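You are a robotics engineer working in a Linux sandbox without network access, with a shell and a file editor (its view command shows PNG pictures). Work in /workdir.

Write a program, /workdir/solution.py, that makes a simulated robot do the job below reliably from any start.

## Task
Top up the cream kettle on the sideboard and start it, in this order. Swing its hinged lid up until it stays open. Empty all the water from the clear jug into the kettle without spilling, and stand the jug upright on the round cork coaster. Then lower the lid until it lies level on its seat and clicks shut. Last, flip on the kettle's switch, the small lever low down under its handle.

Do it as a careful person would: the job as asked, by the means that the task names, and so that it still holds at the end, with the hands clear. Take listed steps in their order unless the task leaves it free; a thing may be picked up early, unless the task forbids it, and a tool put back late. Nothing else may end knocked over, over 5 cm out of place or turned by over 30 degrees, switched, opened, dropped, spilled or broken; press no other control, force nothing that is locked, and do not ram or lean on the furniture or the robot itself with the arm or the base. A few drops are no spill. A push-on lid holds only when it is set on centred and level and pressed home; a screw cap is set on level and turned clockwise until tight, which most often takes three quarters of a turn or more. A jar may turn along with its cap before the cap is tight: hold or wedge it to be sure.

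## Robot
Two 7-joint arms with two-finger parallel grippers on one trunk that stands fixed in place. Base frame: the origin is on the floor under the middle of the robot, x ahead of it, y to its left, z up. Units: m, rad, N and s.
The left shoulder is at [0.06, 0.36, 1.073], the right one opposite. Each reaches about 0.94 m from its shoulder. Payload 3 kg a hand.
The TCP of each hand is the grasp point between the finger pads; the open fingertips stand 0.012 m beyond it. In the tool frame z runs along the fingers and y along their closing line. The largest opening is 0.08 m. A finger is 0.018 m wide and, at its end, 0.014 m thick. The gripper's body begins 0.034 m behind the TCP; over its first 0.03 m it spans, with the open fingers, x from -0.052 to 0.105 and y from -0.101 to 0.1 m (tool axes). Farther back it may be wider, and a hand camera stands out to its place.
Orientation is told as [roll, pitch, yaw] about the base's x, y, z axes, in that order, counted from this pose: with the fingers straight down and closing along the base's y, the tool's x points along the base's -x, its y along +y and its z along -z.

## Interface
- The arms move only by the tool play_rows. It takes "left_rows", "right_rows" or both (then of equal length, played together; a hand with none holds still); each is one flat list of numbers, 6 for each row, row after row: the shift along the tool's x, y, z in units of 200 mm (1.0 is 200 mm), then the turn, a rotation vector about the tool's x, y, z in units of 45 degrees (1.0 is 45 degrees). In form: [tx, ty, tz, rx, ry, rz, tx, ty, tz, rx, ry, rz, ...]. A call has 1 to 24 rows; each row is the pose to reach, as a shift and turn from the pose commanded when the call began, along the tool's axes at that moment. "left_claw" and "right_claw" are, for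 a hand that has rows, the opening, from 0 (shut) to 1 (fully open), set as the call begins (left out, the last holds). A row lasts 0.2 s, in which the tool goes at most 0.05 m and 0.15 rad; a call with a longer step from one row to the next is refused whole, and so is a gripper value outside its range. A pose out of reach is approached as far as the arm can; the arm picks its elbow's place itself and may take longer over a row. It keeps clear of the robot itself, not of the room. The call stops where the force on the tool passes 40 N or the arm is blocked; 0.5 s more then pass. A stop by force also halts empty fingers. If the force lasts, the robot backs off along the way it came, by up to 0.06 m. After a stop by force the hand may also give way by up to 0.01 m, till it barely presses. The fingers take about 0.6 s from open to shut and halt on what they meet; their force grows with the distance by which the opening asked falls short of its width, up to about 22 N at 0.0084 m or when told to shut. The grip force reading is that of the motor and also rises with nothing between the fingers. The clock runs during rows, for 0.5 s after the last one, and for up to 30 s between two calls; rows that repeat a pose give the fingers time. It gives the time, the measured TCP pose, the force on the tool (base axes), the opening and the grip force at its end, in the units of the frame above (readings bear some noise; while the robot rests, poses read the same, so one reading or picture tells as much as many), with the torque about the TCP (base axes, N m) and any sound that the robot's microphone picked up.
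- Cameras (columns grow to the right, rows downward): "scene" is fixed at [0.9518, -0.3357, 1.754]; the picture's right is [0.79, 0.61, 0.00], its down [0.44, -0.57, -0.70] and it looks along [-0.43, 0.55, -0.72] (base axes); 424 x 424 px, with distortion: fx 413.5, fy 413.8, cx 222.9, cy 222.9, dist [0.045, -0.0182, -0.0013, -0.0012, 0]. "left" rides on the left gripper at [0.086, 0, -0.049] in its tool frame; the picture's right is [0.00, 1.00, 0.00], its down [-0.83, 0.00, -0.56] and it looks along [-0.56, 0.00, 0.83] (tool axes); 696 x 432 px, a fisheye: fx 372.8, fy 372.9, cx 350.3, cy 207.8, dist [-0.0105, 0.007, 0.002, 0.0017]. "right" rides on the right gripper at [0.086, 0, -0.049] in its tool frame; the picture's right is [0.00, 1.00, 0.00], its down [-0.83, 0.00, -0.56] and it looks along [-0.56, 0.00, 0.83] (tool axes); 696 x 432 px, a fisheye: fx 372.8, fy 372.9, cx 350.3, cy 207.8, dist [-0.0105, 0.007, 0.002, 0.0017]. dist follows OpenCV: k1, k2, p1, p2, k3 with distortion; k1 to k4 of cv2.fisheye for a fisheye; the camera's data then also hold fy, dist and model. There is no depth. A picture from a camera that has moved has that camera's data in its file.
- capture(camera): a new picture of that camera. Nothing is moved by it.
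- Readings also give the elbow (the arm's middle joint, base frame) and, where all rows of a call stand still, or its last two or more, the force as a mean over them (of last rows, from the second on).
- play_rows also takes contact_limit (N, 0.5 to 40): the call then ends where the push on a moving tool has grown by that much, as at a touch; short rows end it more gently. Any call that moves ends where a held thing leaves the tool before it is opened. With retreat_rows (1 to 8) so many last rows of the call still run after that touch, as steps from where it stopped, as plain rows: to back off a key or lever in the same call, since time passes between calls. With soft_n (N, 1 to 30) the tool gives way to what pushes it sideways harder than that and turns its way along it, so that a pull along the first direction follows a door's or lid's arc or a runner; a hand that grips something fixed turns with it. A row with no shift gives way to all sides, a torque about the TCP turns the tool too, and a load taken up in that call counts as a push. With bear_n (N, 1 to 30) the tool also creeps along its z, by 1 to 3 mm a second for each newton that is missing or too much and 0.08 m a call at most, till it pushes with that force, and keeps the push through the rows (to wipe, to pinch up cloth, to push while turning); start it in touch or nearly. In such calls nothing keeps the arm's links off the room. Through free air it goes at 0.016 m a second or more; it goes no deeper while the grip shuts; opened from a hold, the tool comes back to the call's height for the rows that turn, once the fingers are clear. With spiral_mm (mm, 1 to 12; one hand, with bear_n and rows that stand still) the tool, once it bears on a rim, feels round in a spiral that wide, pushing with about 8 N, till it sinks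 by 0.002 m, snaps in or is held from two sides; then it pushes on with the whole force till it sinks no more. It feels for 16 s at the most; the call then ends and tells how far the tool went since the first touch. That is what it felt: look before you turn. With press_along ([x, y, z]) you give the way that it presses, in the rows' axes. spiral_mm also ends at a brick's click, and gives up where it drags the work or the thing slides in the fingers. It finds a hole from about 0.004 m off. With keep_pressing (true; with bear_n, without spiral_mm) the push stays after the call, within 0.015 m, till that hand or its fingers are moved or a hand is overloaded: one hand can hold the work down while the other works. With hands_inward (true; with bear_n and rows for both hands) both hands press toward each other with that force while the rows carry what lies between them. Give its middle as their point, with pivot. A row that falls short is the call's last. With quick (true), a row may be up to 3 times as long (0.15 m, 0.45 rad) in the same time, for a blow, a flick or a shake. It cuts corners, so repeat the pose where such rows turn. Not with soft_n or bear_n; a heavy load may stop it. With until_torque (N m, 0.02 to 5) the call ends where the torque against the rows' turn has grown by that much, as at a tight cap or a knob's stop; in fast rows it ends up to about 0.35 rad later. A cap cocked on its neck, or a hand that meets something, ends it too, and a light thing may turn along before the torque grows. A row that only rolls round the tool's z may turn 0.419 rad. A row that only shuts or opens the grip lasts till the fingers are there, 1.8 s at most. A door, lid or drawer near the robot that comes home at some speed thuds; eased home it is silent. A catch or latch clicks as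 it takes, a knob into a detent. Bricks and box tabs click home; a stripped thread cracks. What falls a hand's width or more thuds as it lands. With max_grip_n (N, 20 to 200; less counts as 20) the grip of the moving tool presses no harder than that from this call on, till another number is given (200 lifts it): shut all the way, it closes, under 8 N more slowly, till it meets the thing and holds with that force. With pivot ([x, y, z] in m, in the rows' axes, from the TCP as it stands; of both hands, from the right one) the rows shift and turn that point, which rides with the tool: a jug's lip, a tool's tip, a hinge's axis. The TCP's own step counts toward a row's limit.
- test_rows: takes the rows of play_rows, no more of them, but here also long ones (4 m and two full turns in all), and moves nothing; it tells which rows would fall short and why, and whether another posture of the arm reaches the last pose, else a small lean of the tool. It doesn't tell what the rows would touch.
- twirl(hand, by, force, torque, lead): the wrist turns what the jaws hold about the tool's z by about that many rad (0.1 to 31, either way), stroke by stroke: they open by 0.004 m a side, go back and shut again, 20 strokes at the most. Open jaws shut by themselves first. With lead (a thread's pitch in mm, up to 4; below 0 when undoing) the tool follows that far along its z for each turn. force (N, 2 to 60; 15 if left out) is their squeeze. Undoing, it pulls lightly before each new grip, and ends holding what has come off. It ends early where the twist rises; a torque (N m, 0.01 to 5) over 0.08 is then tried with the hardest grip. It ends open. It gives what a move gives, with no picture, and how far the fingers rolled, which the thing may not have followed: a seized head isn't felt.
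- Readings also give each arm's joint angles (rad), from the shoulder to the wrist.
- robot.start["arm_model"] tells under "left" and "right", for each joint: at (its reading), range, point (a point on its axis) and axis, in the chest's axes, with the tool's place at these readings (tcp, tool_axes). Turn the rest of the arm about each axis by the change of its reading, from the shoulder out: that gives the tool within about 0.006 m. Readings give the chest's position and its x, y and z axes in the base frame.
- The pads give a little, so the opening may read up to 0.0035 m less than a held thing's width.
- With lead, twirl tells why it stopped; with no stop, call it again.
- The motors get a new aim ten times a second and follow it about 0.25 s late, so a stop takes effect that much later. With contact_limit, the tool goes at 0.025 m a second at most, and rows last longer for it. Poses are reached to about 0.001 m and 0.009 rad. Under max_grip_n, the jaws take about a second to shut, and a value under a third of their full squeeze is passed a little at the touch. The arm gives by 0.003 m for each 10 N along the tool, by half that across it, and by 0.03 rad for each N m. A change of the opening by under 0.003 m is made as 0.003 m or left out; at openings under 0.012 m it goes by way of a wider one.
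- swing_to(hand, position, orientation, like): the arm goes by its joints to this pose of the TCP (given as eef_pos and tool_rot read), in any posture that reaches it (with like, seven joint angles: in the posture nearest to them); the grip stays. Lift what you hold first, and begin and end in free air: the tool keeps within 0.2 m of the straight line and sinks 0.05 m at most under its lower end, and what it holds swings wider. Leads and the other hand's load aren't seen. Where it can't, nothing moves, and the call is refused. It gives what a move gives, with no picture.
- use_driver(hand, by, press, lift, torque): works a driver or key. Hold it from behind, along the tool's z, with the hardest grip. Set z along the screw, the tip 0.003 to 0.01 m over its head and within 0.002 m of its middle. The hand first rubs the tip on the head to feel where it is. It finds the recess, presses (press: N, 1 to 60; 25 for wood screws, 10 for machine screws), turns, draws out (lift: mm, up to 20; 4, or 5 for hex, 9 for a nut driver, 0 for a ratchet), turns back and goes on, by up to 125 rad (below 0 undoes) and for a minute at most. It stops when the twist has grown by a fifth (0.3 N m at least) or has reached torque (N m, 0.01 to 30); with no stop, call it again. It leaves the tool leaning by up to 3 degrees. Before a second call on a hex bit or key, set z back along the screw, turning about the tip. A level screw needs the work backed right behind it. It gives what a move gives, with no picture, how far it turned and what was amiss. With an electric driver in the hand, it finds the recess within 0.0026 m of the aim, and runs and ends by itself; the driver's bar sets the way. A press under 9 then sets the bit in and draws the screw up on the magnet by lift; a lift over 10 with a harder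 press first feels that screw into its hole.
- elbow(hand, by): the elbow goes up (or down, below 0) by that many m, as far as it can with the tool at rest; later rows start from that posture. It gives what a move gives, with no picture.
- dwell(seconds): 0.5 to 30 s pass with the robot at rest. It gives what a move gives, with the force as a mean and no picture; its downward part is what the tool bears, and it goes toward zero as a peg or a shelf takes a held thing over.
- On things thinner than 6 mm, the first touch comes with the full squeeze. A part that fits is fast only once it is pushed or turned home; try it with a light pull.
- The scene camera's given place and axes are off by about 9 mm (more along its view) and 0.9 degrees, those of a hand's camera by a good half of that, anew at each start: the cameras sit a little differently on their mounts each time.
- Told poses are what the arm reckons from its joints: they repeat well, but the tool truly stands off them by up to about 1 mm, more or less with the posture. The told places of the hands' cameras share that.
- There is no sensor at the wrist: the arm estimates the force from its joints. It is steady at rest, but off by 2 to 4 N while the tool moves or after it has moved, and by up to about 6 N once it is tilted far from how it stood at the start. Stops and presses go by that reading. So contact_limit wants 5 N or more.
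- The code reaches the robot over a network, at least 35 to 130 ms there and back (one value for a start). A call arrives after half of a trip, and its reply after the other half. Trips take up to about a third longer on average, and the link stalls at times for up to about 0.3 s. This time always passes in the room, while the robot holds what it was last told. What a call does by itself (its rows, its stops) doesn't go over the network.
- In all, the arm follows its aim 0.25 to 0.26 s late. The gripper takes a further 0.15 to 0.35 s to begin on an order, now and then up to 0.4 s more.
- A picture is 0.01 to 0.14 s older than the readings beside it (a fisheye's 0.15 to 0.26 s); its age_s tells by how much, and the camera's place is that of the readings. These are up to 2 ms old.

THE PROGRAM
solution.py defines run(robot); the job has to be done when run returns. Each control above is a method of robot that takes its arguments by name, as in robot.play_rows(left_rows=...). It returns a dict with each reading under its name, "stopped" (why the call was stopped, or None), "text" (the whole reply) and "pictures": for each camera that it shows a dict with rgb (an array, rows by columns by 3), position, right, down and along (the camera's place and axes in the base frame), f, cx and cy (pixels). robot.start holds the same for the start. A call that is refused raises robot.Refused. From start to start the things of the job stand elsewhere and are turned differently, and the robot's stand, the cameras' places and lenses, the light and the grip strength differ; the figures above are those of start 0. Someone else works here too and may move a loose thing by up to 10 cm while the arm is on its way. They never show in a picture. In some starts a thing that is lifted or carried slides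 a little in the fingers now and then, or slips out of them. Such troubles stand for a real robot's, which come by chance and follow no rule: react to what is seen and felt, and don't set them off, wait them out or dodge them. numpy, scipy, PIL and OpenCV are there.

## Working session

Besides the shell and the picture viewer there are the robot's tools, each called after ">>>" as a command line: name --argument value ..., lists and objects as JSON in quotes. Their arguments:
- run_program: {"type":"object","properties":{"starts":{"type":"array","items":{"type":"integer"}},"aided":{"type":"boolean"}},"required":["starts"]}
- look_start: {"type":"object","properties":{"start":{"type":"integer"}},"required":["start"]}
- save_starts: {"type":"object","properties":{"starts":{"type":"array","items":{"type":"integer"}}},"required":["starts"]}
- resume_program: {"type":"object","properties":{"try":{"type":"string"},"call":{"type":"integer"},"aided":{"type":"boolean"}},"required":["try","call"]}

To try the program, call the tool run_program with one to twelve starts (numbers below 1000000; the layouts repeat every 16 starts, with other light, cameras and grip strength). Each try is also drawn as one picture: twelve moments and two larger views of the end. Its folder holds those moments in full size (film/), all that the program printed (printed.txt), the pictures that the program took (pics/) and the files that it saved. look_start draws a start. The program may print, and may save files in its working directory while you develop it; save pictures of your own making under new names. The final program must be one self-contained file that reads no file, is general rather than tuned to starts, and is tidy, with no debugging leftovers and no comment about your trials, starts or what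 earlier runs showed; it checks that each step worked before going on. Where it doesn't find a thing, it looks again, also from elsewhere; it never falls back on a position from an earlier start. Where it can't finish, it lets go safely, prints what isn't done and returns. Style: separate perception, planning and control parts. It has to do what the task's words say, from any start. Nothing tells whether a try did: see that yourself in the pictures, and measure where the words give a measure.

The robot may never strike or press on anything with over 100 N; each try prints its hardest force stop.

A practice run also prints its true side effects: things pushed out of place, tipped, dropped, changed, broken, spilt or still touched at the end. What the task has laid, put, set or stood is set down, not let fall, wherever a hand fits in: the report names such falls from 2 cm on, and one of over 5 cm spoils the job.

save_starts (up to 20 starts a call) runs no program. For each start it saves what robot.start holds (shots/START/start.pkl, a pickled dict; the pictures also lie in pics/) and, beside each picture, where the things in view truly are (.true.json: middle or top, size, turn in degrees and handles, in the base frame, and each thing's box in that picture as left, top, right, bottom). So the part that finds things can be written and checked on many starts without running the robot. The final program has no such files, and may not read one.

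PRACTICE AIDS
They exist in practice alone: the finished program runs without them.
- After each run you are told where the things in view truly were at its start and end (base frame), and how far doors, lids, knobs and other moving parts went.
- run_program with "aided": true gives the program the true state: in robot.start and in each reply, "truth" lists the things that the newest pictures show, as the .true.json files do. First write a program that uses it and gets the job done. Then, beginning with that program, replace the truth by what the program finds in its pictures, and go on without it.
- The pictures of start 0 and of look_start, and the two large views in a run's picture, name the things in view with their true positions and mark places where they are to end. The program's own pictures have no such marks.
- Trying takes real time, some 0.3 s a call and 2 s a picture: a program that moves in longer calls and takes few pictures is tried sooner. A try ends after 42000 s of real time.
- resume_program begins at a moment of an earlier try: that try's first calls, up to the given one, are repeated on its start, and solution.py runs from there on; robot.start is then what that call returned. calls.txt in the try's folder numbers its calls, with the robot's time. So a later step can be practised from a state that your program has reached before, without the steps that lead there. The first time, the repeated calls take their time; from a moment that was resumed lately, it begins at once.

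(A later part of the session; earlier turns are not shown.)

>>> run_program --starts '[0]' --aided true

```text
start 0: the program ran to its end; ended at 47 s after 34 calls; force stops 8, the hardest at 52 N; side effects: none; picture: runs/013_start0/film.png
truly, at the start (base frame, m): kettle lid middle [0.862, 0.14, 1.035], turned to -0.0 degrees (shut 0.0, open 82.0); water jug middle [0.751, 0.406, 0.925], turned -123.0 degrees; kettle middle [0.881, 0.12, 0.934], turned -45.0 degrees; coaster middle [0.603, 0.469, 0.823], turned 126.0 degrees; kettle switch middle [0.83, 0.035, 0.858], turned to 0.0 degrees (shut 0.0, open 14.0)
truly, at the end (base frame, m): kettle lid middle [0.863, 0.14, 1.035], turned to -0.0 degrees (shut 0.0, open 82.0); water jug middle [0.751, 0.406, 0.925], turned -123.0 degrees; kettle middle [0.882, 0.12, 0.934], turned -45.0 degrees; coaster middle [0.603, 0.469, 0.823], turned 126.0 degrees; kettle switch middle [0.831, 0.034, 0.858], turned to 0.0 degrees (shut 0.0, open 14.0); kettle base middle [0.859, 0.142, 0.831], turned -45.0 degrees; kettle base plug middle [1.119, 0.221, 1.02], turned -45.0 degrees; kettle base cord middle [1.059, 0.211, 0.863]
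truly, parts that move: kettle lid turns from 0 (shut) to 82 (open) degrees: -0 at the start, -0 to -0 on the way, -0 at the end; kettle switch turns from 0 (shut) to 14 (open) degrees: 0 at the start, 0 to 0 on the way, 0 at the end
   !! {'stopped in row 3 (left hand)': ''}
73 t13.5 p 0.849,0.147,1.094 e 0,0,0 F -4,0,6 w0.0092 q 0.3,0.6,0.1,1.5,-2.1,1.1,-0.9 | lid -0.0 k [0.882, 0.12, 0.934] -45.0 0 sw 0.0
rel t15.7 p 0.850,0.148,1.094 e 1,0,-0 F -3,-1,2 w0.0399 q 0.3,0.6,0.1,1.5,-2.1,1.1,-0.9 | lid -0.0 k [0.882, 0.12, 0.934] -45.0 0 sw 0.0
later t18.3 p 0.850,0.148,1.094 e 1,0,-0 F -3,-1,2 w0.0399 q 0.3,0.6,0.1,1.5,-2.1,1.1,-0.9 | lid -0.0 k [0.882, 0.12, 0.934] -45.0 0 sw 0.0
   !! {'stopped in row 4 (left hand)': ''}
grip t21.8 p 0.848,0.149,1.095 e -1,0,0 F -2,-2,7 w0.0 q 0.3,0.6,0.1,1.5,-2.2,1.1,-0.8 | lid -0.0 k [0.882, 0.12, 0.934] -45.0 0 sw 0.0
   !! {'stopped in row 3 (left hand)': ''}
75 t22.8 p 0.850,0.147,1.095 e 0,0,0 F -2,-3,6 w0.0 q 0.3,0.6,0.1,1.5,-2.1,1.1,-0.9 | lid -0.0 k [0.882, 0.12, 0.934] -45.0 0 sw 0.0
rel t24.8 p 0.850,0.148,1.094 e 0,0,-0 F -2,-2,4 w0.0399 q 0.3,0.6,0.1,1.5,-2.1,1.1,-0.9 | lid -0.0 k [0.882, 0.12, 0.934] -45.0 0 sw 0.0
later t27.3 p 0.850,0.148,1.094 e 0,0,-0 F -2,-2,4 w0.0399 q 0.3,0.6,0.1,1.5,-2.1,1.1,-0.9 | lid -0.0 k [0.882, 0.12, 0.934] -45.0 0 sw 0.0
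   !! {'stopped in row 4 (left hand)': ''}
grip t30.6 p 0.848,0.150,1.095 e -0,0,1 F -2,-2,9 w0.0 q 0.3,0.6,0.1,1.5,-2.2,1.1,-0.8 | lid -0.0 k [0.882, 0.12, 0.934] -45.0 0 sw 0.0
   !! {'stopped in row 3 (left hand)': ''}
77 t31.6 p 0.850,0.148,1.095 e 0,0,0 F -4,-2,9 w0.0053 q 0.4,0.6,0.1,1.5,-2.1,1.1,-0.8 | lid -0.0 k [0.882, 0.12, 0.934] -45.0 0 sw 0.0
rel t33.6 p 0.851,0.148,1.094 e 1,0,-0 F -1,-2,5 w0.0399 q 0.3,0.6,0.1,1.5,-2.1,1.1,-0.8 | lid -0.0 k [0.882, 0.12, 0.934] -45.0 0 sw 0.0
later t36.2 p 0.851,0.148,1.094 e 1,0,-0 F -1,-2,5 w0.0399 q 0.3,0.6,0.1,1.5,-2.1,1.1,-0.8 | lid -0.0 k [0.882, 0.12, 0.934] -45.0 0 sw 0.0
   !! {'stopped in row 4 (left hand)': ''}
grip t39.5 p 0.849,0.150,1.095 e -0,0,0 F -2,-1,8 w0.0 q 0.4,0.6,0.1,1.5,-2.1,1.1,-0.8 | lid -0.0 k [0.882, 0.12, 0.934] -45.0 0 sw 0.0
   !! {'stopped in row 3 (left hand)': ''}
79 t40.4 p 0.851,0.149,1.094 e 0,0,0 F -4,-3,8 w0.0002 q 0.4,0.6,0.1,1.5,-2.1,1.1,-0.8 | lid -0.0 k [0.882, 0.12, 0.934] -45.0 0 sw 0.0
rel t42.2 p 0.851,0.149,1.094 e 0,0,0 F -2,-3,6 w0.0399 q 0.4,0.6,0.1,1.5,-2.1,1.1,-0.8 | lid -0.0 k [0.882, 0.12, 0.934] -45.0 0 sw 0.0
later t44.8 p 0.851,0.149,1.094 e 0,0,0 F -2,-3,6 w0.0399 q 0.4,0.6,0.1,1.5,-2.1,1.1,-0.8 | lid -0.0 k [0.882, 0.12, 0.934] -45.0 0 sw 0.0
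away t47.1 p 0.779,0.115,1.083 e -0,1,-4 F -1,-3,-3 w0.0399 q 0.5,0.5,0.1,1.8,-2.1,1.2,-0.8 | lid -0.0 k [0.882, 0.12, 0.934] -45.0 0 sw 0.0
```

```bash
cd /workdir; ls; ls dev src runs; cat src/a_head.py; cat src/d_kin.py
```

```text
dev
pics
runs
shots
solution.py
src
start0
dev:
a.png
b.png
e1.py
e2.py
e3.py
e4.py
e5.py
e6.py
glue.py
last.sh
lib.py
m_left.png
m_right.png
m_scene.png
mont.py
pics.py
rect.py
t1.py
t2.py
t3.py
truth.py
x.sh

runs:
002_start0
003_start0
004_start1
005_start0
006_start0
007_start0
008_start0
009_start0
010_start3
011_start0
012_start0
013_start0

src:
a_head.py
d_kin.py
"""Top up the kettle from the glass jug, stand the jug on the coaster, shut the lid and switch on.

The file has four parts: geometry and the sizes of the things, perception, planning and control.
Lengths are in m and angles in rad, unless a name or a helper says degrees.
"""
from collections import namedtuple

import cv2
import numpy as np
from scipy.ndimage import map_coordinates
from scipy.optimize import least_squares
from scipy.spatial.transform import Rotation

# ======================================================================================
# Geometry
# ======================================================================================

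EX, EY, UP = np.eye(3)
TOOL_DOWN = np.diag([-1.0, 1.0, -1.0])


def vec(*values):
    return np.array(values, float)


def unit(v):
    v = np.asarray(v, float)
    return v / np.linalg.norm(v, axis=-1, keepdims=True)


def heading(degrees, dip=0.0):
    """Unit vector at this bearing, pointing `dip` degrees below the horizon."""
    a, d = np.radians(degrees), np.radians(dip)
    return vec(np.cos(a) * np.cos(d), np.sin(a) * np.cos(d), -np.sin(d))


def bearing(v):
    return np.degrees(np.arctan2(v[1], v[0]))


def wrap(degrees):
    return (degrees + 180.0) % 360.0 - 180.0


def from_rotvec(v):
    return Rotation.from_rotvec(v).as_matrix()


def to_rotvec(matrix):
    return Rotation.from_matrix(matrix).as_rotvec()


def turn(axis, degrees):
    return from_rotvec(np.asarray(axis) * np.radians(degrees))


def axes(z, x_hint):
    """Rotation with this z axis and its x axis as near to the hint as may be."""
    z = unit(z)
    x = unit(x_hint - z * (z @ x_hint))
    return np.column_stack([x, np.cross(z, x), z])


def circle(radius, z, count):
    a = np.arange(count) * 2 * np.pi / count
    return np.column_stack([radius * np.cos(a), radius * np.sin(a), np.full(count, z)])


class Pose:
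    """A rigid motion; `a @ b` chains two of them and `pose(points)` maps points."""

    def __init__(self, p=(0.0, 0.0, 0.0), R=np.eye(3)):
        self.p, self.R = np.array(p, float), np.array(R, float)

    def __matmul__(self, other):
        return Pose(self(other.p), self.R @ other.R)

    def __call__(self, points):
        return np.asarray(points, float) @ self.R.T + self.p

    @property
    def inv(self):
        return Pose(-self.R.T @ self.p, self.R.T)

    @property
    def yaw(self):
        """Bearing of the x axis in degrees, whatever the turn about the y axis."""
        return wrap(bearing(self.R[:, 1]) - 90.0)

    @property
    def tilt(self):
        return np.degrees(np.arccos(np.clip(self.R[2, 2], -1.0, 1.0)))

    def shifted(self, by):
        return Pose(self.p + by, self.R)

    def backed(self, distance):
        return self.shifted(-distance * self.R[:, 2])

    def turned(self, R, about):
        return Pose(about + R @ (self.p - about), R @ self.R)

    def gap(self, other):
        """Distance and angle to another pose."""
        return np.linalg.norm(other.p - self.p), np.linalg.norm(to_rotvec(other.R @ self.R.T))


def chain(poses, step=0.03, swing=0.1):
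    """Closely spaced poses along the straight ways between the given ones, less the first."""
    result = []
    for a, b in zip(poses, poses[1:]):
        distance, angle = a.gap(b)
        count = int(max(1, np.ceil(distance / step - 1e-6), np.ceil(angle / swing - 1e-6)))
        rotation = to_rotvec(b.R @ a.R.T)
        result += [Pose(a.p + (b.p - a.p) * k, from_rotvec(rotation * k) @ a.R)
                   for k in np.arange(1, count + 1) / count]
    return result


# ======================================================================================
# Planning: the arm and the room
# ======================================================================================

class Kinematics:
    """One arm's kinematics, for many postures at once, and the balls that cover its links."""

    TOOL_BALLS = np.array(
        [[0, 0, -0.245, 0.05], [0, 0, -0.2, 0.055], [0, 0, -0.14, 0.05], [-0.06, 0, -0.125, 0.035],
         [0.05, 0, -0.09, 0.025], [0.095, 0, -0.065, 0.03]]
        + [[0, y, z, r] for y in (-0.075, -0.038, 0, 0.038, 0.075) for z, r in ((-0.06, 0.028), (-0.085, 0.032))])
    RADII = np.r_[[0.07, 0.07, 0.06, 0.06, 0.06, 0.06, 0.06, 0.04, 0.04, 0.055, 0.05], TOOL_BALLS[:, 3]]

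    def __init__(self, model, chest):
        self.zero = np.array(model["at"])
        self.low, self.high = np.array(model["range"]).T
        self.points = chest(model["point"])
        self.axes = unit(model["axis"]) @ chest.R.T
        self.tool = chest @ Pose(model["tcp"], Rotation.from_matrix(np.array(model["tool_axes"]).T).as_matrix())
        self.cross = np.array([np.cross(a, np.eye(3)).T for a in self.axes])

    def forward(self, q):
        """TCP, tool axes, joint points and joint axes for postures of shape (n, 7)."""
        angle = (q - self.zero)[:, :, None, None]
        steps = np.eye(3) + np.sin(angle) * self.cross + (1 - np.cos(angle)) * (self.cross @ self.cross)
        R, t = np.broadcast_to(np.eye(3), (len(q), 3, 3)), np.zeros((len(q), 3))
        points, directions = [], []
        for i in range(7):
            points.append(R @ self.points[i] + t)
            directions.append(R @ self.axes[i])
            R = R @ steps[:, i]
            t = points[-1] - R @ self.points[i]
        return R @ self.tool.p + t, R @ self.tool.R, np.stack(points, 1), np.stack(directions, 1)

    def pose(self, q):
        p, R, _, _ = self.forward(q[None])
        return Pose(p[0], R[0])

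    def solve(self, pose, q, rounds):
        """Least joint motion from postures q to a pose, as the rows go; also what is left to it."""
        for k in range(rounds + 1):
            p, R, points, directions = self.forward(q)
            error = np.hstack([pose.p - p, 0.3 * to_rotvec(pose.R @ R.transpose(0, 2, 1))])
            miss = np.linalg.norm(error, axis=1)
            if k == rounds or miss.max() < 3e-4:
                return q, miss
            Jt = np.concatenate([np.cross(directions, p[:, None] - points), 0.3 * directions], 2)
            damped = Jt.transpose(0, 2, 1) @ Jt + (2e-5 + 0.1 * miss ** 2)[:, None, None] * np.eye(6)
            dq = (Jt @ np.linalg.solve(damped, error[:, :, None]))[:, :, 0]
            dq *= np.minimum(1.0, 0.5 / (np.abs(dq).max(1, keepdims=True) + 1e-9))
            q = np.clip(q + dq, self.low, self.high)

    def postures(self, pose, count=80):
        """A spread of postures that reach a pose, with the shoulder facing forward."""
        low, high = np.r_[-1.5, -1.0, -1.5, 0.8, self.low[4:]], np.r_[1.5, 1.3, 1.5, 2.6, self.high[4:]]
        q, miss = self.solve(pose, np.random.RandomState(1).uniform(low, high, (count, 7)), 25)
        return q[miss < 1e-3]

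    def slack(self, q):
        """Angle left to the nearest joint stop, or to the stretched elbow."""
        return np.minimum(np.minimum(q - self.low, self.high - q).min(-1), q[..., 3] - 0.55)

    def balls(self, q):
        p, R, points, directions = self.forward(q)
        shoulder, upper, elbow, wrist = points[:, 0], points[:, 2], points[:, 3], points[:, 4]
        back = directions[:, 4] * np.sign(np.sum(directions[:, 4] * (elbow - wrist), 1, keepdims=True))
        hinge, side = directions[:, 3], -directions[:, 5]
        links = [shoulder + 0.45 * (upper - shoulder), shoulder + 0.75 * (upper - shoulder),
                 elbow + 0.055 * hinge, elbow - 0.055 * hinge,
                 wrist + 0.34 * back, wrist + 0.28 * back, wrist + 0.21 * back,
                 wrist + 0.14 * back + 0.07 * side, wrist + 0.07 * back + 0.085 * side,
                 wrist, wrist + 0.08 * side]
        tool = p[:, None] + self.TOOL_BALLS[:, :3] @ R.transpose(0, 2, 1)
        return np.concatenate([np.stack(links, 1), tool], 1)
```

```bash
cd /workdir; cat dev/lib.py dev/glue.py dev/e5.py dev/x.sh dev/last.sh dev/pics.py dev/truth.py
```

```text
import numpy as np, cv2, pickle
from scipy.spatial.transform import Rotation as Rot
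np.set_printoptions(suppress=True,precision=3,linewidth=200)
R0=np.diag([-1.,1,-1]); UP=np.array([0,0,1.])
A=lambda *a: np.array(a,float)
def unit(v): v=np.asarray(v,float); return v/np.linalg.norm(v)
def hd(deg): return A(np.cos(np.radians(deg)),np.sin(np.radians(deg)),0)
def rv(v): return Rot.from_rotvec(v).as_matrix()
def rpy2R(r): return Rot.from_euler('xyz',r).as_matrix()@R0
def R2rpy(R): return Rot.from_matrix(R@R0.T).as_euler('xyz')
def frame(z,xh):
    z=unit(z);x=unit(xh-z*(z@xh));return np.column_stack([x,np.cross(z,x),z])
def rod(a,t):
    K=np.array([[0,-a[2],a[1]],[a[2],0,-a[0]],[-a[1],a[0],0]])
    return np.eye(3)+np.sin(t)*K+(1-np.cos(t))*K@K
class Kin:
    def __init__(s,m,chest):
        s.at=np.array(m['at']);s.rng=np.array(m['range']);s.pt=np.array(m['point'])+chest
        s.ax=np.array([unit(a) for a in m['axis']]);s.tcp=np.array(m['tcp'])+chest
        s.R=Rot.from_matrix(np.array(m['tool_axes']).T).as_matrix()
    def fk(s,q,full=False):
        R=np.eye(3);t=np.zeros(3);P=[];X=[]
        for i in range(7):
            P.append(R@s.pt[i]+t);X.append(R@s.ax[i])
            Ri=rod(s.ax[i],q[i]-s.at[i]);t=t+R@(s.pt[i]-Ri@s.pt[i]);R=R@Ri
        p=R@s.tcp+t
        if full: return p,R@s.R,np.array(P),np.array(X)
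        return p,R@s.R
    def ik(s,p,R,q,it=100,mid=0.05):
        q=np.array(q,float);lo,hi=s.rng[:,0]+0.03,s.rng[:,1]-0.03
        for k in range(it):
            pp,RR,P,X=s.fk(q,True)
            e=np.r_[p-pp,0.3*Rot.from_matrix(R@RR.T).as_rotvec()]
            n=np.linalg.norm(e)
            if n<2e-4: break
            J=np.vstack([np.cross(X,pp-P).T,0.3*X.T])
            Ji=J.T@np.linalg.inv(J@J.T+(1e-4+0.02*n)*np.eye(6))
            u=(q-(lo+hi)/2)/((hi-lo)/2)
            dq=Ji@e-(np.eye(7)-Ji@J)@(mid*u**3)*(k<it*0.6)
            q=np.clip(q+dq*min(1,0.4/np.abs(dq).max()),lo,hi)
        return q,n
CAMP=A(0.086,0,-0.049);CAMR=np.column_stack([[0,1,0],unit([-0.826,0,-0.563]),unit([-0.563,0,0.826])])
def view_pose(eye,at,up=UP):
    """tool pose for the camera at eye looking at 'at', picture's up toward up"""
    z=unit(at-eye);d=unit(-up+z*(z@up));Rc=np.column_stack([np.cross(d,z),d,z])
    R=Rc@CAMR.T
    return eye-R@CAMP,R
class Cam:
    def __init__(s,p):
        s.p=p;s.o=np.array(p['position'],float);s.R=Rot.from_matrix(np.column_stack([p['right'],p['down'],p['along']])).as_matrix()
        s.f=A(p['f'],p['fy']);s.c=A(p['cx'],p['cy']);s.d=np.array(p['dist'],float);s.fish=p['model']=='fisheye';s.rgb=p.get('rgb')
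    def proj(s,P):
        X=(np.asarray(P,float)-s.o)@s.R
        if s.fish:
            r=np.hypot(X[...,0],X[...,1])+1e-12;t=np.arctan2(r,X[...,2]);t2=t*t
            td=t*(1+t2*(s.d[0]+t2*(s.d[1]+t2*(s.d[2]+t2*s.d[3]))))
            return X[...,:2]*(td/r)[...,None]*s.f+s.c
        x=X[...,0]/X[...,2];y=X[...,1]/X[...,2];r2=x*x+y*y;k1,k2,p1,p2,k3=s.d
        g=1+r2*(k1+r2*(k2+r2*k3))
        return np.stack([x*g+2*p1*x*y+p2*(r2+2*x*x),y*g+p1*(r2+2*y*y)+2*p2*x*y],-1)*s.f+s.c
    def ray(s,uv):
        uv=np.asarray(uv,float);m=(uv-s.c)/s.f
        if s.fish:
            td=np.linalg.norm(m,axis=-1)+1e-12;t=td.copy()
            for _ in range(8):
                t2=t*t;t=td/(1+t2*(s.d[0]+t2*(s.d[1]+t2*(s.d[2]+t2*s.d[3]))))
            v=np.concatenate([m*(np.sin(t)/td)[...,None],np.cos(t)[...,None]],-1)
        else:
            K=np.array([[s.f[0],0,s.c[0]],[0,s.f[1],s.c[1]],[0,0,1]])
            m=cv2.undistortPoints(uv.reshape(-1,1,2),K,s.d).reshape(uv.shape)
            v=np.concatenate([m,np.ones(m.shape[:-1]+(1,))],-1);v/=np.linalg.norm(v,axis=-1,keepdims=True)
        return v@s.R.T
    def plane(s,uv,z,n=UP):
        v=s.ray(uv);return s.o+v*((z-s.o@n)/(v@n))[...,None]
def load(f):
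    import json
    p=json.load(open(f.replace('.png','.json')));p['rgb']=cv2.imread(f)[...,::-1].copy();return Cam(p)
def tri(cams,uvs):
    M=np.zeros((3,3));b=np.zeros(3)
    for c,u in zip(cams,uvs):
        v=c.ray(A(*u));Q=np.eye(3)-np.outer(v,v);M+=Q;b+=Q@c.o
    return np.linalg.solve(M,b)
MODEL={'left': {'at': [0.09006, -0.43179, 0.11188, 1.62001, 0.05009, 1.95163, 0.21066], 'range': [[-2.86234, 2.86234], [-1.72788, 1.72788], [-2.86234, 2.86234], [0.10472, 3.03687], [-2.86234, 2.86234], [-0.57596, 3.12414], [-3.64774, 2.07694]], 'point': [[0.06, 0.36, 0.0], [0.06, 0.36, 0.0], [-0.0717, 0.3719, 0.287], [0.0016, 0.356, 0.3213], [0.3196, 0.2838, 0.5402], [0.3196, 0.2838, 0.5402], [0.4056, 0.2655, 0.4331]], 'axis': [[0.0, 0.0, -1.0], [0.0899, 0.9959, 0.0], [0.4169, -0.0376, -0.9082], [0.1904, 0.9806, 0.0468], [-0.9082, 0.1941, -0.3707], [0.2088, 0.978, 0.0003], [0.001, -0.0005, 1.0]], 'slides': [False, False, False, False, False, False, False], 'tcp': [0.4055, 0.2656, 0.3331], 'tool_axes': [[-1.0, -0.0002, 0.001], [-0.0002, 1.0, 0.0005], [-0.001, 0.0005, -1.0]]}, 'right': {'at': [0.44663, -0.16232, 0.09338, 1.58825, 0.01501, 1.71374, 0.54245], 'range': [[-2.86234, 2.86234], [-1.72788, 1.72788], [-2.86234, 2.86234], [0.10472, 3.03687], [-2.86234, 2.86234], [-0.57596, 3.12414], [-3.64774, 2.07694]], 'point': [[0.06, -0.36, 0.0], [0.06, -0.36, 0.0], [0.0139, -0.3821, 0.3118], [0.0837, -0.3401, 0.3251], [0.3987, -0.1494, 0.4619], [0.3987, -0.1494, 0.4619], [0.4742, -0.1041, 0.355]], 'axis': [[0.0, 0.0, 1.0], [-0.432, 0.9019, 0.0], [-0.1458, -0.0698, 0.9869], [-0.5131, 0.8582, -0.0151], [0.8483, 0.5096, 0.1437], [-0.515, 0.8572, -0.0003], [0.0012, 0.0004, -1.0]], 'slides': [False, False, False, False, False, False, False], 'tcp': [0.4743, -0.104, 0.255], 'tool_axes': [[-1.0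, 0.0015, -0.0012], [0.0015, 1.0, 0.0004], [0.0012, 0.0004, -1.0]]}}
class Arm:
    def __init__(s,robot,h='left',model=None):
        s.r=robot;s.h=h;s.take(robot.start);s.cp,s.cR=s.p.copy(),s.R.copy()
        s.kin=Kin((robot.start.get('arm_model') or MODEL)[h],A(0,0,1.073))
    def take(s,d):
        s.d=d;h=s.h
        ex={k:v for k,v in d.items() if not k.startswith(('left_','right_','chest','left joints','right joints')) and k not in('text','pictures','truth','clock','arm_model','stops so far') and v}
        if ex: print('   !!',{k[:28]:str(v)[:90*(k[:4]!='stop')] for k,v in ex.items() if k!='stopped'})
        s.p=np.array(d[h+'_eef_pos']);s.R=rpy2R(d[h+'_tool_rot']);s.q=np.array(d[h+'_joint angles'])
        s.F=np.array(d[h+'_wrist_force']);s.T=np.array(d[h+'_wrist_torque']);s.w=d[h+'_grip_width'];s.gf=d[h+'_grasp_force']
        return d
    def say(s,tag=''):
        extra={k:v for k,v in s.d.items() if not k.startswith(('left','right','chest')) and k not in('text','pictures','truth','clock','arm_model') and v}
        print(tag,'t',s.d['clock'],'p',s.p,'err',np.round((s.p-s.cp)*1e3,1),np.round(np.degrees(Rot.from_matrix(s.R@s.cR.T).magnitude()),1),'F',s.F,'T',s.T,'w',s.w,s.gf,'q',np.round(s.q,2),extra)
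    def best(s,p,R,n=12):
        rs=np.random.RandomState(0);out=[]
        for k in range(n):
            q,e=s.kin.ik(p,R,s.q+(k>0)*rs.randn(7)*A(.3,.3,.3,.3,1.2,.8,1.5))
            if e<1e-3:
                m=np.minimum(q-s.kin.rng[:,0],s.kin.rng[:,1]-q).min()
                el=s.kin.fk(q,True)[2][3]
                out.append((np.linalg.norm(q-s.q)*0.1-min(m,0.5)-el[2]*2,k,q))
        return min(out)[2] if out else None
    def swing(s,p,R,like=None):
        if like is None: like=s.best(p,R)
        if like is None: print('no ik',p);return None
        try: d=s.r.swing_to(hand=s.h,position=[float(x) for x in p],orientation=[float(x) for x in R2rpy(R)],like=[float(x) for x in like])
        except s.r.Refused as e: print('refused',e);return None
        s.cp,s.cR=np.array(p),R;s.take(d)
        if d['stopped']: s.cp,s.cR=s.p.copy(),s.R.copy()
        return d
    def path(s,poses,claw=None,**kw):
        for i in range(0,len(poses),24):
            part=poses[i:i+24];rows=[]
            for p,R in part: rows+=list(s.cR.T@(p-s.cp)/0.2)+list(Rot.from_matrix(s.cR.T@R).as_rotvec()/(np.pi/4))
            a={s.h+'_rows':[float(x) for x in rows],**kw}
            if claw is not None: a[s.h+'_claw']=claw
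            d=s.take(s.r.play_rows(**a));s.cp,s.cR=part[-1]
            if d['stopped']:
                s.cp,s.cR=s.p.copy(),s.R.copy();break
        return d
    def line(s,p,R=None,v=0.04,w=0.12,**kw):
        if R is None:R=s.cR
        r=Rot.from_matrix(R@s.cR.T).as_rotvec();n=int(max(1,np.ceil(np.linalg.norm(p-s.cp)/v),np.ceil(np.linalg.norm(r)/w)))
        return s.path([(s.cp+(p-s.cp)*k/n,rv(r*k/n)@s.cR) for k in range(1,n+1)],**kw)
    def grip(s,c,n=1,**kw): return s.path([(s.cp,s.cR)]*n,claw=c,**kw)
def things(d): return {t['name']:t for t in d.get('truth',[])}
def jug(d):
    t=things(d)['water jug'];h=hd(t['yaw']);return np.array(t['centre'])*A(1,1,0)-h*0.025+UP*t['foot_top_z'][0],h
def js(a,tag):
    a.say(tag);t=things(a.d).get('water jug')
    if t: print('    jug',{k:v for k,v in t.items() if k not in('name','box','size')})
def js(a,tag):
    t=things(a.d).get('water jug')
    ex=(a.d['stopped'] or '')[:70]+' '.join(f'{k}:{v}' for k,v in a.d.items() if 'sound' in k or 'hear' in k)
    print(f"{tag:9s} t{a.d['clock']} p{np.round(a.p,3)} F{a.F} T{a.T} w{a.w} {a.gf} q{np.round(a.q,1)}",(t['centre'],t['yaw'],t['tilt'],t['foot_top_z'][0],'hInTool',np.round(a.R.T@(np.array(t['handles'][0])-a.p)*1e3),'cInTool',np.round(a.R.T@(np.array(t['centre'])-a.p)*1e3)) if t else '',ex)

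def js(a,tag):
    t=things(a.d).get('water jug');f=lambda v,n=0:','.join(f'{x:.{n}f}' for x in v)
    print(f"{tag} t{a.d['clock']} p {f(a.p,3)} F {f(a.F)} T {f(a.T,2)} w{a.w} {a.gf} q {f(a.q,1)}",f"| c {f(t['centre'],3)} yaw {t['yaw']} tilt {t['tilt']} z {t['foot_top_z'][0]} h {f(a.R.T@(np.array(t['handles'][0])-a.p)*1e3)} c {f(a.R.T@(np.array(t['centre'])-a.p)*1e3)}" if t else '')
KIN=Kinematics(MODEL['left'],Pose((0,0,1.073)))
def best(poses,qn=None):
    k=KIN;q=k.postures(poses[0],150)
    if not len(q): return -9,None,None
    Q=[q];s=k.slack(q)
    for p in chain(poses,0.04,0.15):
        q,m=k.solve(p,q,4);s=np.minimum(s,np.where(m<1e-3,k.slack(q),-1));Q.append(q)
        B=k.balls(q)
        s=np.where((B[:,2:4,2].min(1)>1.12)&((B[...,2]-k.RADII).min(1)>0.84),s,np.minimum(s,-0.5))
    i=(np.minimum(s,0.35)-0.02*np.abs(Q[0]-qn).sum(1)).argmax();return s[i],Q[0][i],Q[-1][i]
def go(a,P,**k): return a.line(P.p,P.R,**k)
def ks(a,tag):
    T=things(a.d);f=lambda v,n=0:','.join(f'{x:.{n}f}' for x in v)
    print(f"{tag} t{a.d['clock']} p {f(a.p,3)} e {f((a.p-a.cp)*1e3)} F {f(a.F)} w{a.w} q {f(a.q,1)}",'| lid',T.get('kettle lid',{}).get('now'),'k',T.get('kettle',{}).get('centre'),T.get('kettle',{}).get('yaw'),T.get('kettle',{}).get('tilt'),'sw',T.get('kettle switch',{}).get('now'))
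def kpose(d):
    t=things(d)['kettle lid'];y=bearing(t['axis'])+90
    return Pose(np.array(t['pivot'])+heading(y)*0.061-UP*0.215,turn(UP,y))
H=vec(-0.061,0,0.215)
def finger(K,x,z,dip,w=0.08,sg=1,lean=0,y=0):
    t=heading(180,dip);n=heading(180,dip-90)
    R=turn(n,lean)@axes(t,EY*sg)
    return K@Pose(vec(x,y,z)+n*w/2-R[:,2]*0.012,R)
def lidpt(ang,x,z): return H+turn(EY,-ang)@(vec(x,0,z)-H)
def prop(K,p,roll,yaw,sg=1):
    # closed fingers from the room side; the lower tip corner that faces the hinge is put at p
    R=turn(UP,-yaw)@turn(EY,roll)@axes(heading(-90,22),EX*sg)
    c=vec(-0.009*sg,0.014*np.sign(-R[2,1]),0.012)
    return K@Pose(p+EY*0.016-R@c,R)
def lift_path(K,dx,dz,sg=1,top=82):
    P=[]
    for t in np.r_[np.arange(3,30,1.5),np.arange(30,top+.1,4)]:
        roll=np.interp(t,[3,6,24,50,82],[0,4,35,30,0]);yaw=np.interp(t,[30,82],[0,45])
        x=np.interp(t,[3,20,30,50],[0.0405,0.0405,0.036,0.028]);z=np.interp(t,[3,24,50,82],[0.2082,0.2082,0.2105,0.2105])
        P.append(prop(K,lidpt(t,x,z)+vec(dx,0,dz),roll,yaw,sg))
    return P
def run_path(a,P,**k): return a.path([(p.p,p.R) for p in P],**k)
def knobside(K,ang,psi,dl,sg=1,back=0.003,up=0.005):
    R=axes(heading(180+psi,dl),UP*sg)
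    g=Pose(vec(0.0135,0,0.238+up),R).backed(back)
    return K@g.turned(turn(EY,-ang),H)
def run(robot):
    a=Arm(robot);K=kpose(robot.start)
    f=lambda t,dl=-7:knobside(K,t,70,dl,1)
    hi=f(0).backed(0.05).shifted(UP*0.12)
    m,q,q1=best([hi]+[f(t) for t in range(0,79,6)],a.q);print(m,q,q1)
    a.swing(hi.p,hi.R,q)
    for dl in (-7,-11):
        go(a,f(0,dl).shifted(UP*0.02),claw=0.55);go(a,f(0,dl).shifted(-UP*0.012),v=0.0014,contact_limit=5);print('touch',dl,K.inv(a.p))
    for top in (73,75,77,79):
        now=things(a.d)['kettle lid']['now']
        go(a,f(now).shifted(UP*0.03),claw=0.5);go(a,f(now),v=0.01)
        if top==73: robot.capture(camera='left')
        a.grip(0);ks(a,'grip')
        run_path(a,[f(t) for t in np.linspace(3,top,24)]);ks(a,top)
        a.grip(0.5);ks(a,'rel');a.take(robot.dwell(seconds=2));ks(a,'later')
        if things(a.d)['kettle lid']['now']>30: break
    robot.capture(camera='scene');robot.capture(camera='left')
    go(a,Pose(a.cp,a.cR).backed(0.08),v=0.01);ks(a,'away');robot.capture(camera='left')
cd /workdir; cat dev/lib.py src/a_head.py src/d_kin.py dev/glue.py dev/$1.py > solution.py
#!/bin/bash
cut -c1-${1:-300} $(ls -d /workdir/runs/* | tail -1)/printed.txt | sed 's/array//g; s/  */ /g'
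import sys,glob,os;sys.path.insert(0,'/workdir/dev')
from mont import *
run=sorted(glob.glob('/workdir/runs/'+(sys.argv[1] if len(sys.argv)>1 else '')+'*'))[-1]
fs=[f for f in sorted(glob.glob(run+'/pics/*.png')) if '/000_' not in f]
if len(sys.argv)>2: fs=eval('fs['+sys.argv[2]+']')
sc=float(sys.argv[3]) if len(sys.argv)>3 else 0.7
mont(fs,int(sys.argv[4]) if len(sys.argv)>4 else 3,'/workdir/dev/a.png',sc,[os.path.basename(f)[:-4] for f in fs])
import json,glob,numpy as np
def truth(i):
    T={}
    for f in glob.glob(f'/workdir/shots/{i}/pics/*.true.json'):
        for t in json.load(open(f))['things']: T[t['name']]=t
    return T
if __name__=='__main__':
  for n in ['kettle','kettle lid','kettle switch','water jug','coaster']:
    print(n)
    for i in range(16):
        t=dict(truth(i).get(n,{}));t.pop('box',0);t.pop('name',0)
        print(i,' '.join(f'{k}={v}' for k,v in t.items()).replace(', ',','))
  print(set(k for i in range(16) for k in truth(i)))
```

```bash
cd /workdir; ls runs/013_start0 runs/013_start0/film runs/013_start0/pics; cat runs/013_start0/calls.txt | cut -c1-150 | head -40; bash dev/last.sh 250
```

```text
runs/013_start0:
calls.txt
film
film.png
pics
printed.txt
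solution.py

runs/013_start0/film:
00_0s.png
01_6s.png
02_11s.png
03_11s.png
04_18s.png
05_25s.png
06_31s.png
07_36s.png
08_42s.png
09_42s.png
10_45s.png
11_47s.png

runs/013_start0/pics:
000_left.json
000_left.png
000_right.json
000_right.png
000_scene.json
000_scene.png
010_left.json
010_left.png
038_scene.json
038_scene.png
039_left.json
039_left.png
041_left.json
041_left.png
1 3.7 s swing_to
2 4.9 s play_rows
3 6.2 s play_rows
4 7.3 s play_rows
5 8.7 s play_rows
6 9.9 s play_rows
7 11.3 s play_rows
8 11.4 s capture
9 12.5 s play_rows
10 13.5 s play_rows
11 15.7 s play_rows
12 18.3 s dwell
13 19.1 s play_rows
14 20.4 s play_rows
15 21.8 s play_rows
16 22.8 s play_rows
17 24.8 s play_rows
18 27.3 s dwell
19 28.1 s play_rows
20 29.4 s play_rows
21 30.6 s play_rows
22 31.6 s play_rows
23 33.6 s play_rows
24 36.2 s dwell
25 36.9 s play_rows
26 38.3 s play_rows
27 39.5 s play_rows
28 40.4 s play_rows
29 42.2 s play_rows
30 44.8 s dwell
31 44.8 s capture
32 44.9 s capture
33 47.1 s play_rows
34 47.1 s capture
0.15755517555375398 [ 0.324 0.437 0.166 1.661 -2.103 1.116 -0.905] [ 0.349 1.045 0.263 0.708 -1.532 1.08 -2.858]
 !! {'stopped in row 4 (left hand)': ''}
touch -7 [0.015 0.006 0.273]
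 !! {'stopped in row 4 (left hand)': ''}
touch -11 [0.015 0.008 0.276]
 !! {'stopped in row 4 (left hand)': ''}
grip t12.5 p 0.847,0.149,1.094 e -0,0,0 F -3,-2,8 w0.0 q 0.3,0.6,0.1,1.5,-2.2,1.1,-0.8 | lid -0.0 k [0.882, 0.12, 0.934] -45.0 0 sw 0.0
 !! {'stopped in row 3 (left hand)': ''}
73 t13.5 p 0.849,0.147,1.094 e 0,0,0 F -4,0,6 w0.0092 q 0.3,0.6,0.1,1.5,-2.1,1.1,-0.9 | lid -0.0 k [0.882, 0.12, 0.934] -45.0 0 sw 0.0
rel t15.7 p 0.850,0.148,1.094 e 1,0,-0 F -3,-1,2 w0.0399 q 0.3,0.6,0.1,1.5,-2.1,1.1,-0.9 | lid -0.0 k [0.882, 0.12, 0.934] -45.0 0 sw 0.0
later t18.3 p 0.850,0.148,1.094 e 1,0,-0 F -3,-1,2 w0.0399 q 0.3,0.6,0.1,1.5,-2.1,1.1,-0.9 | lid -0.0 k [0.882, 0.12, 0.934] -45.0 0 sw 0.0
 !! {'stopped in row 4 (left hand)': ''}
grip t21.8 p 0.848,0.149,1.095 e -1,0,0 F -2,-2,7 w0.0 q 0.3,0.6,0.1,1.5,-2.2,1.1,-0.8 | lid -0.0 k [0.882, 0.12, 0.934] -45.0 0 sw 0.0
 !! {'stopped in row 3 (left hand)': ''}
75 t22.8 p 0.850,0.147,1.095 e 0,0,0 F -2,-3,6 w0.0 q 0.3,0.6,0.1,1.5,-2.1,1.1,-0.9 | lid -0.0 k [0.882, 0.12, 0.934] -45.0 0 sw 0.0
rel t24.8 p 0.850,0.148,1.094 e 0,0,-0 F -2,-2,4 w0.0399 q 0.3,0.6,0.1,1.5,-2.1,1.1,-0.9 | lid -0.0 k [0.882, 0.12, 0.934] -45.0 0 sw 0.0
later t27.3 p 0.850,0.148,1.094 e 0,0,-0 F -2,-2,4 w0.0399 q 0.3,0.6,0.1,1.5,-2.1,1.1,-0.9 | lid -0.0 k [0.882, 0.12, 0.934] -45.0 0 sw 0.0
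 !! {'stopped in row 4 (left hand)': ''}
grip t30.6 p 0.848,0.150,1.095 e -0,0,1 F -2,-2,9 w0.0 q 0.3,0.6,0.1,1.5,-2.2,1.1,-0.8 | lid -0.0 k [0.882, 0.12, 0.934] -45.0 0 sw 0.0
 !! {'stopped in row 3 (left hand)': ''}
77 t31.6 p 0.850,0.148,1.095 e 0,0,0 F -4,-2,9 w0.0053 q 0.4,0.6,0.1,1.5,-2.1,1.1,-0.8 | lid -0.0 k [0.882, 0.12, 0.934] -45.0 0 sw 0.0
rel t33.6 p 0.851,0.148,1.094 e 1,0,-0 F -1,-2,5 w0.0399 q 0.3,0.6,0.1,1.5,-2.1,1.1,-0.8 | lid -0.0 k [0.882, 0.12, 0.934] -45.0 0 sw 0.0
later t36.2 p 0.851,0.148,1.094 e 1,0,-0 F -1,-2,5 w0.0399 q 0.3,0.6,0.1,1.5,-2.1,1.1,-0.8 | lid -0.0 k [0.882, 0.12, 0.934] -45.0 0 sw 0.0
 !! {'stopped in row 4 (left hand)': ''}
grip t39.5 p 0.849,0.150,1.095 e -0,0,0 F -2,-1,8 w0.0 q 0.4,0.6,0.1,1.5,-2.1,1.1,-0.8 | lid -0.0 k [0.882, 0.12, 0.934] -45.0 0 sw 0.0
 !! {'stopped in row 3 (left hand)': ''}
79 t40.4 p 0.851,0.149,1.094 e 0,0,0 F -4,-3,8 w0.0002 q 0.4,0.6,0.1,1.5,-2.1,1.1,-0.8 | lid -0.0 k [0.882, 0.12, 0.934] -45.0 0 sw 0.0
rel t42.2 p 0.851,0.149,1.094 e 0,0,0 F -2,-3,6 w0.0399 q 0.4,0.6,0.1,1.5,-2.1,1.1,-0.8 | lid -0.0 k [0.882, 0.12, 0.934] -45.0 0 sw 0.0
later t44.8 p 0.851,0.149,1.094 e 0,0,0 F -2,-3,6 w0.0399 q 0.4,0.6,0.1,1.5,-2.1,1.1,-0.8 | lid -0.0 k [0.882, 0.12, 0.934] -45.0 0 sw 0.0
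away t47.1 p 0.779,0.115,1.083 e -0,1,-4 F -1,-3,-3 w0.0399 q 0.5,0.5,0.1,1.8,-2.1,1.2,-0.8 | lid -0.0 k [0.882, 0.12, 0.934] -45.0 0 sw 0.0
```

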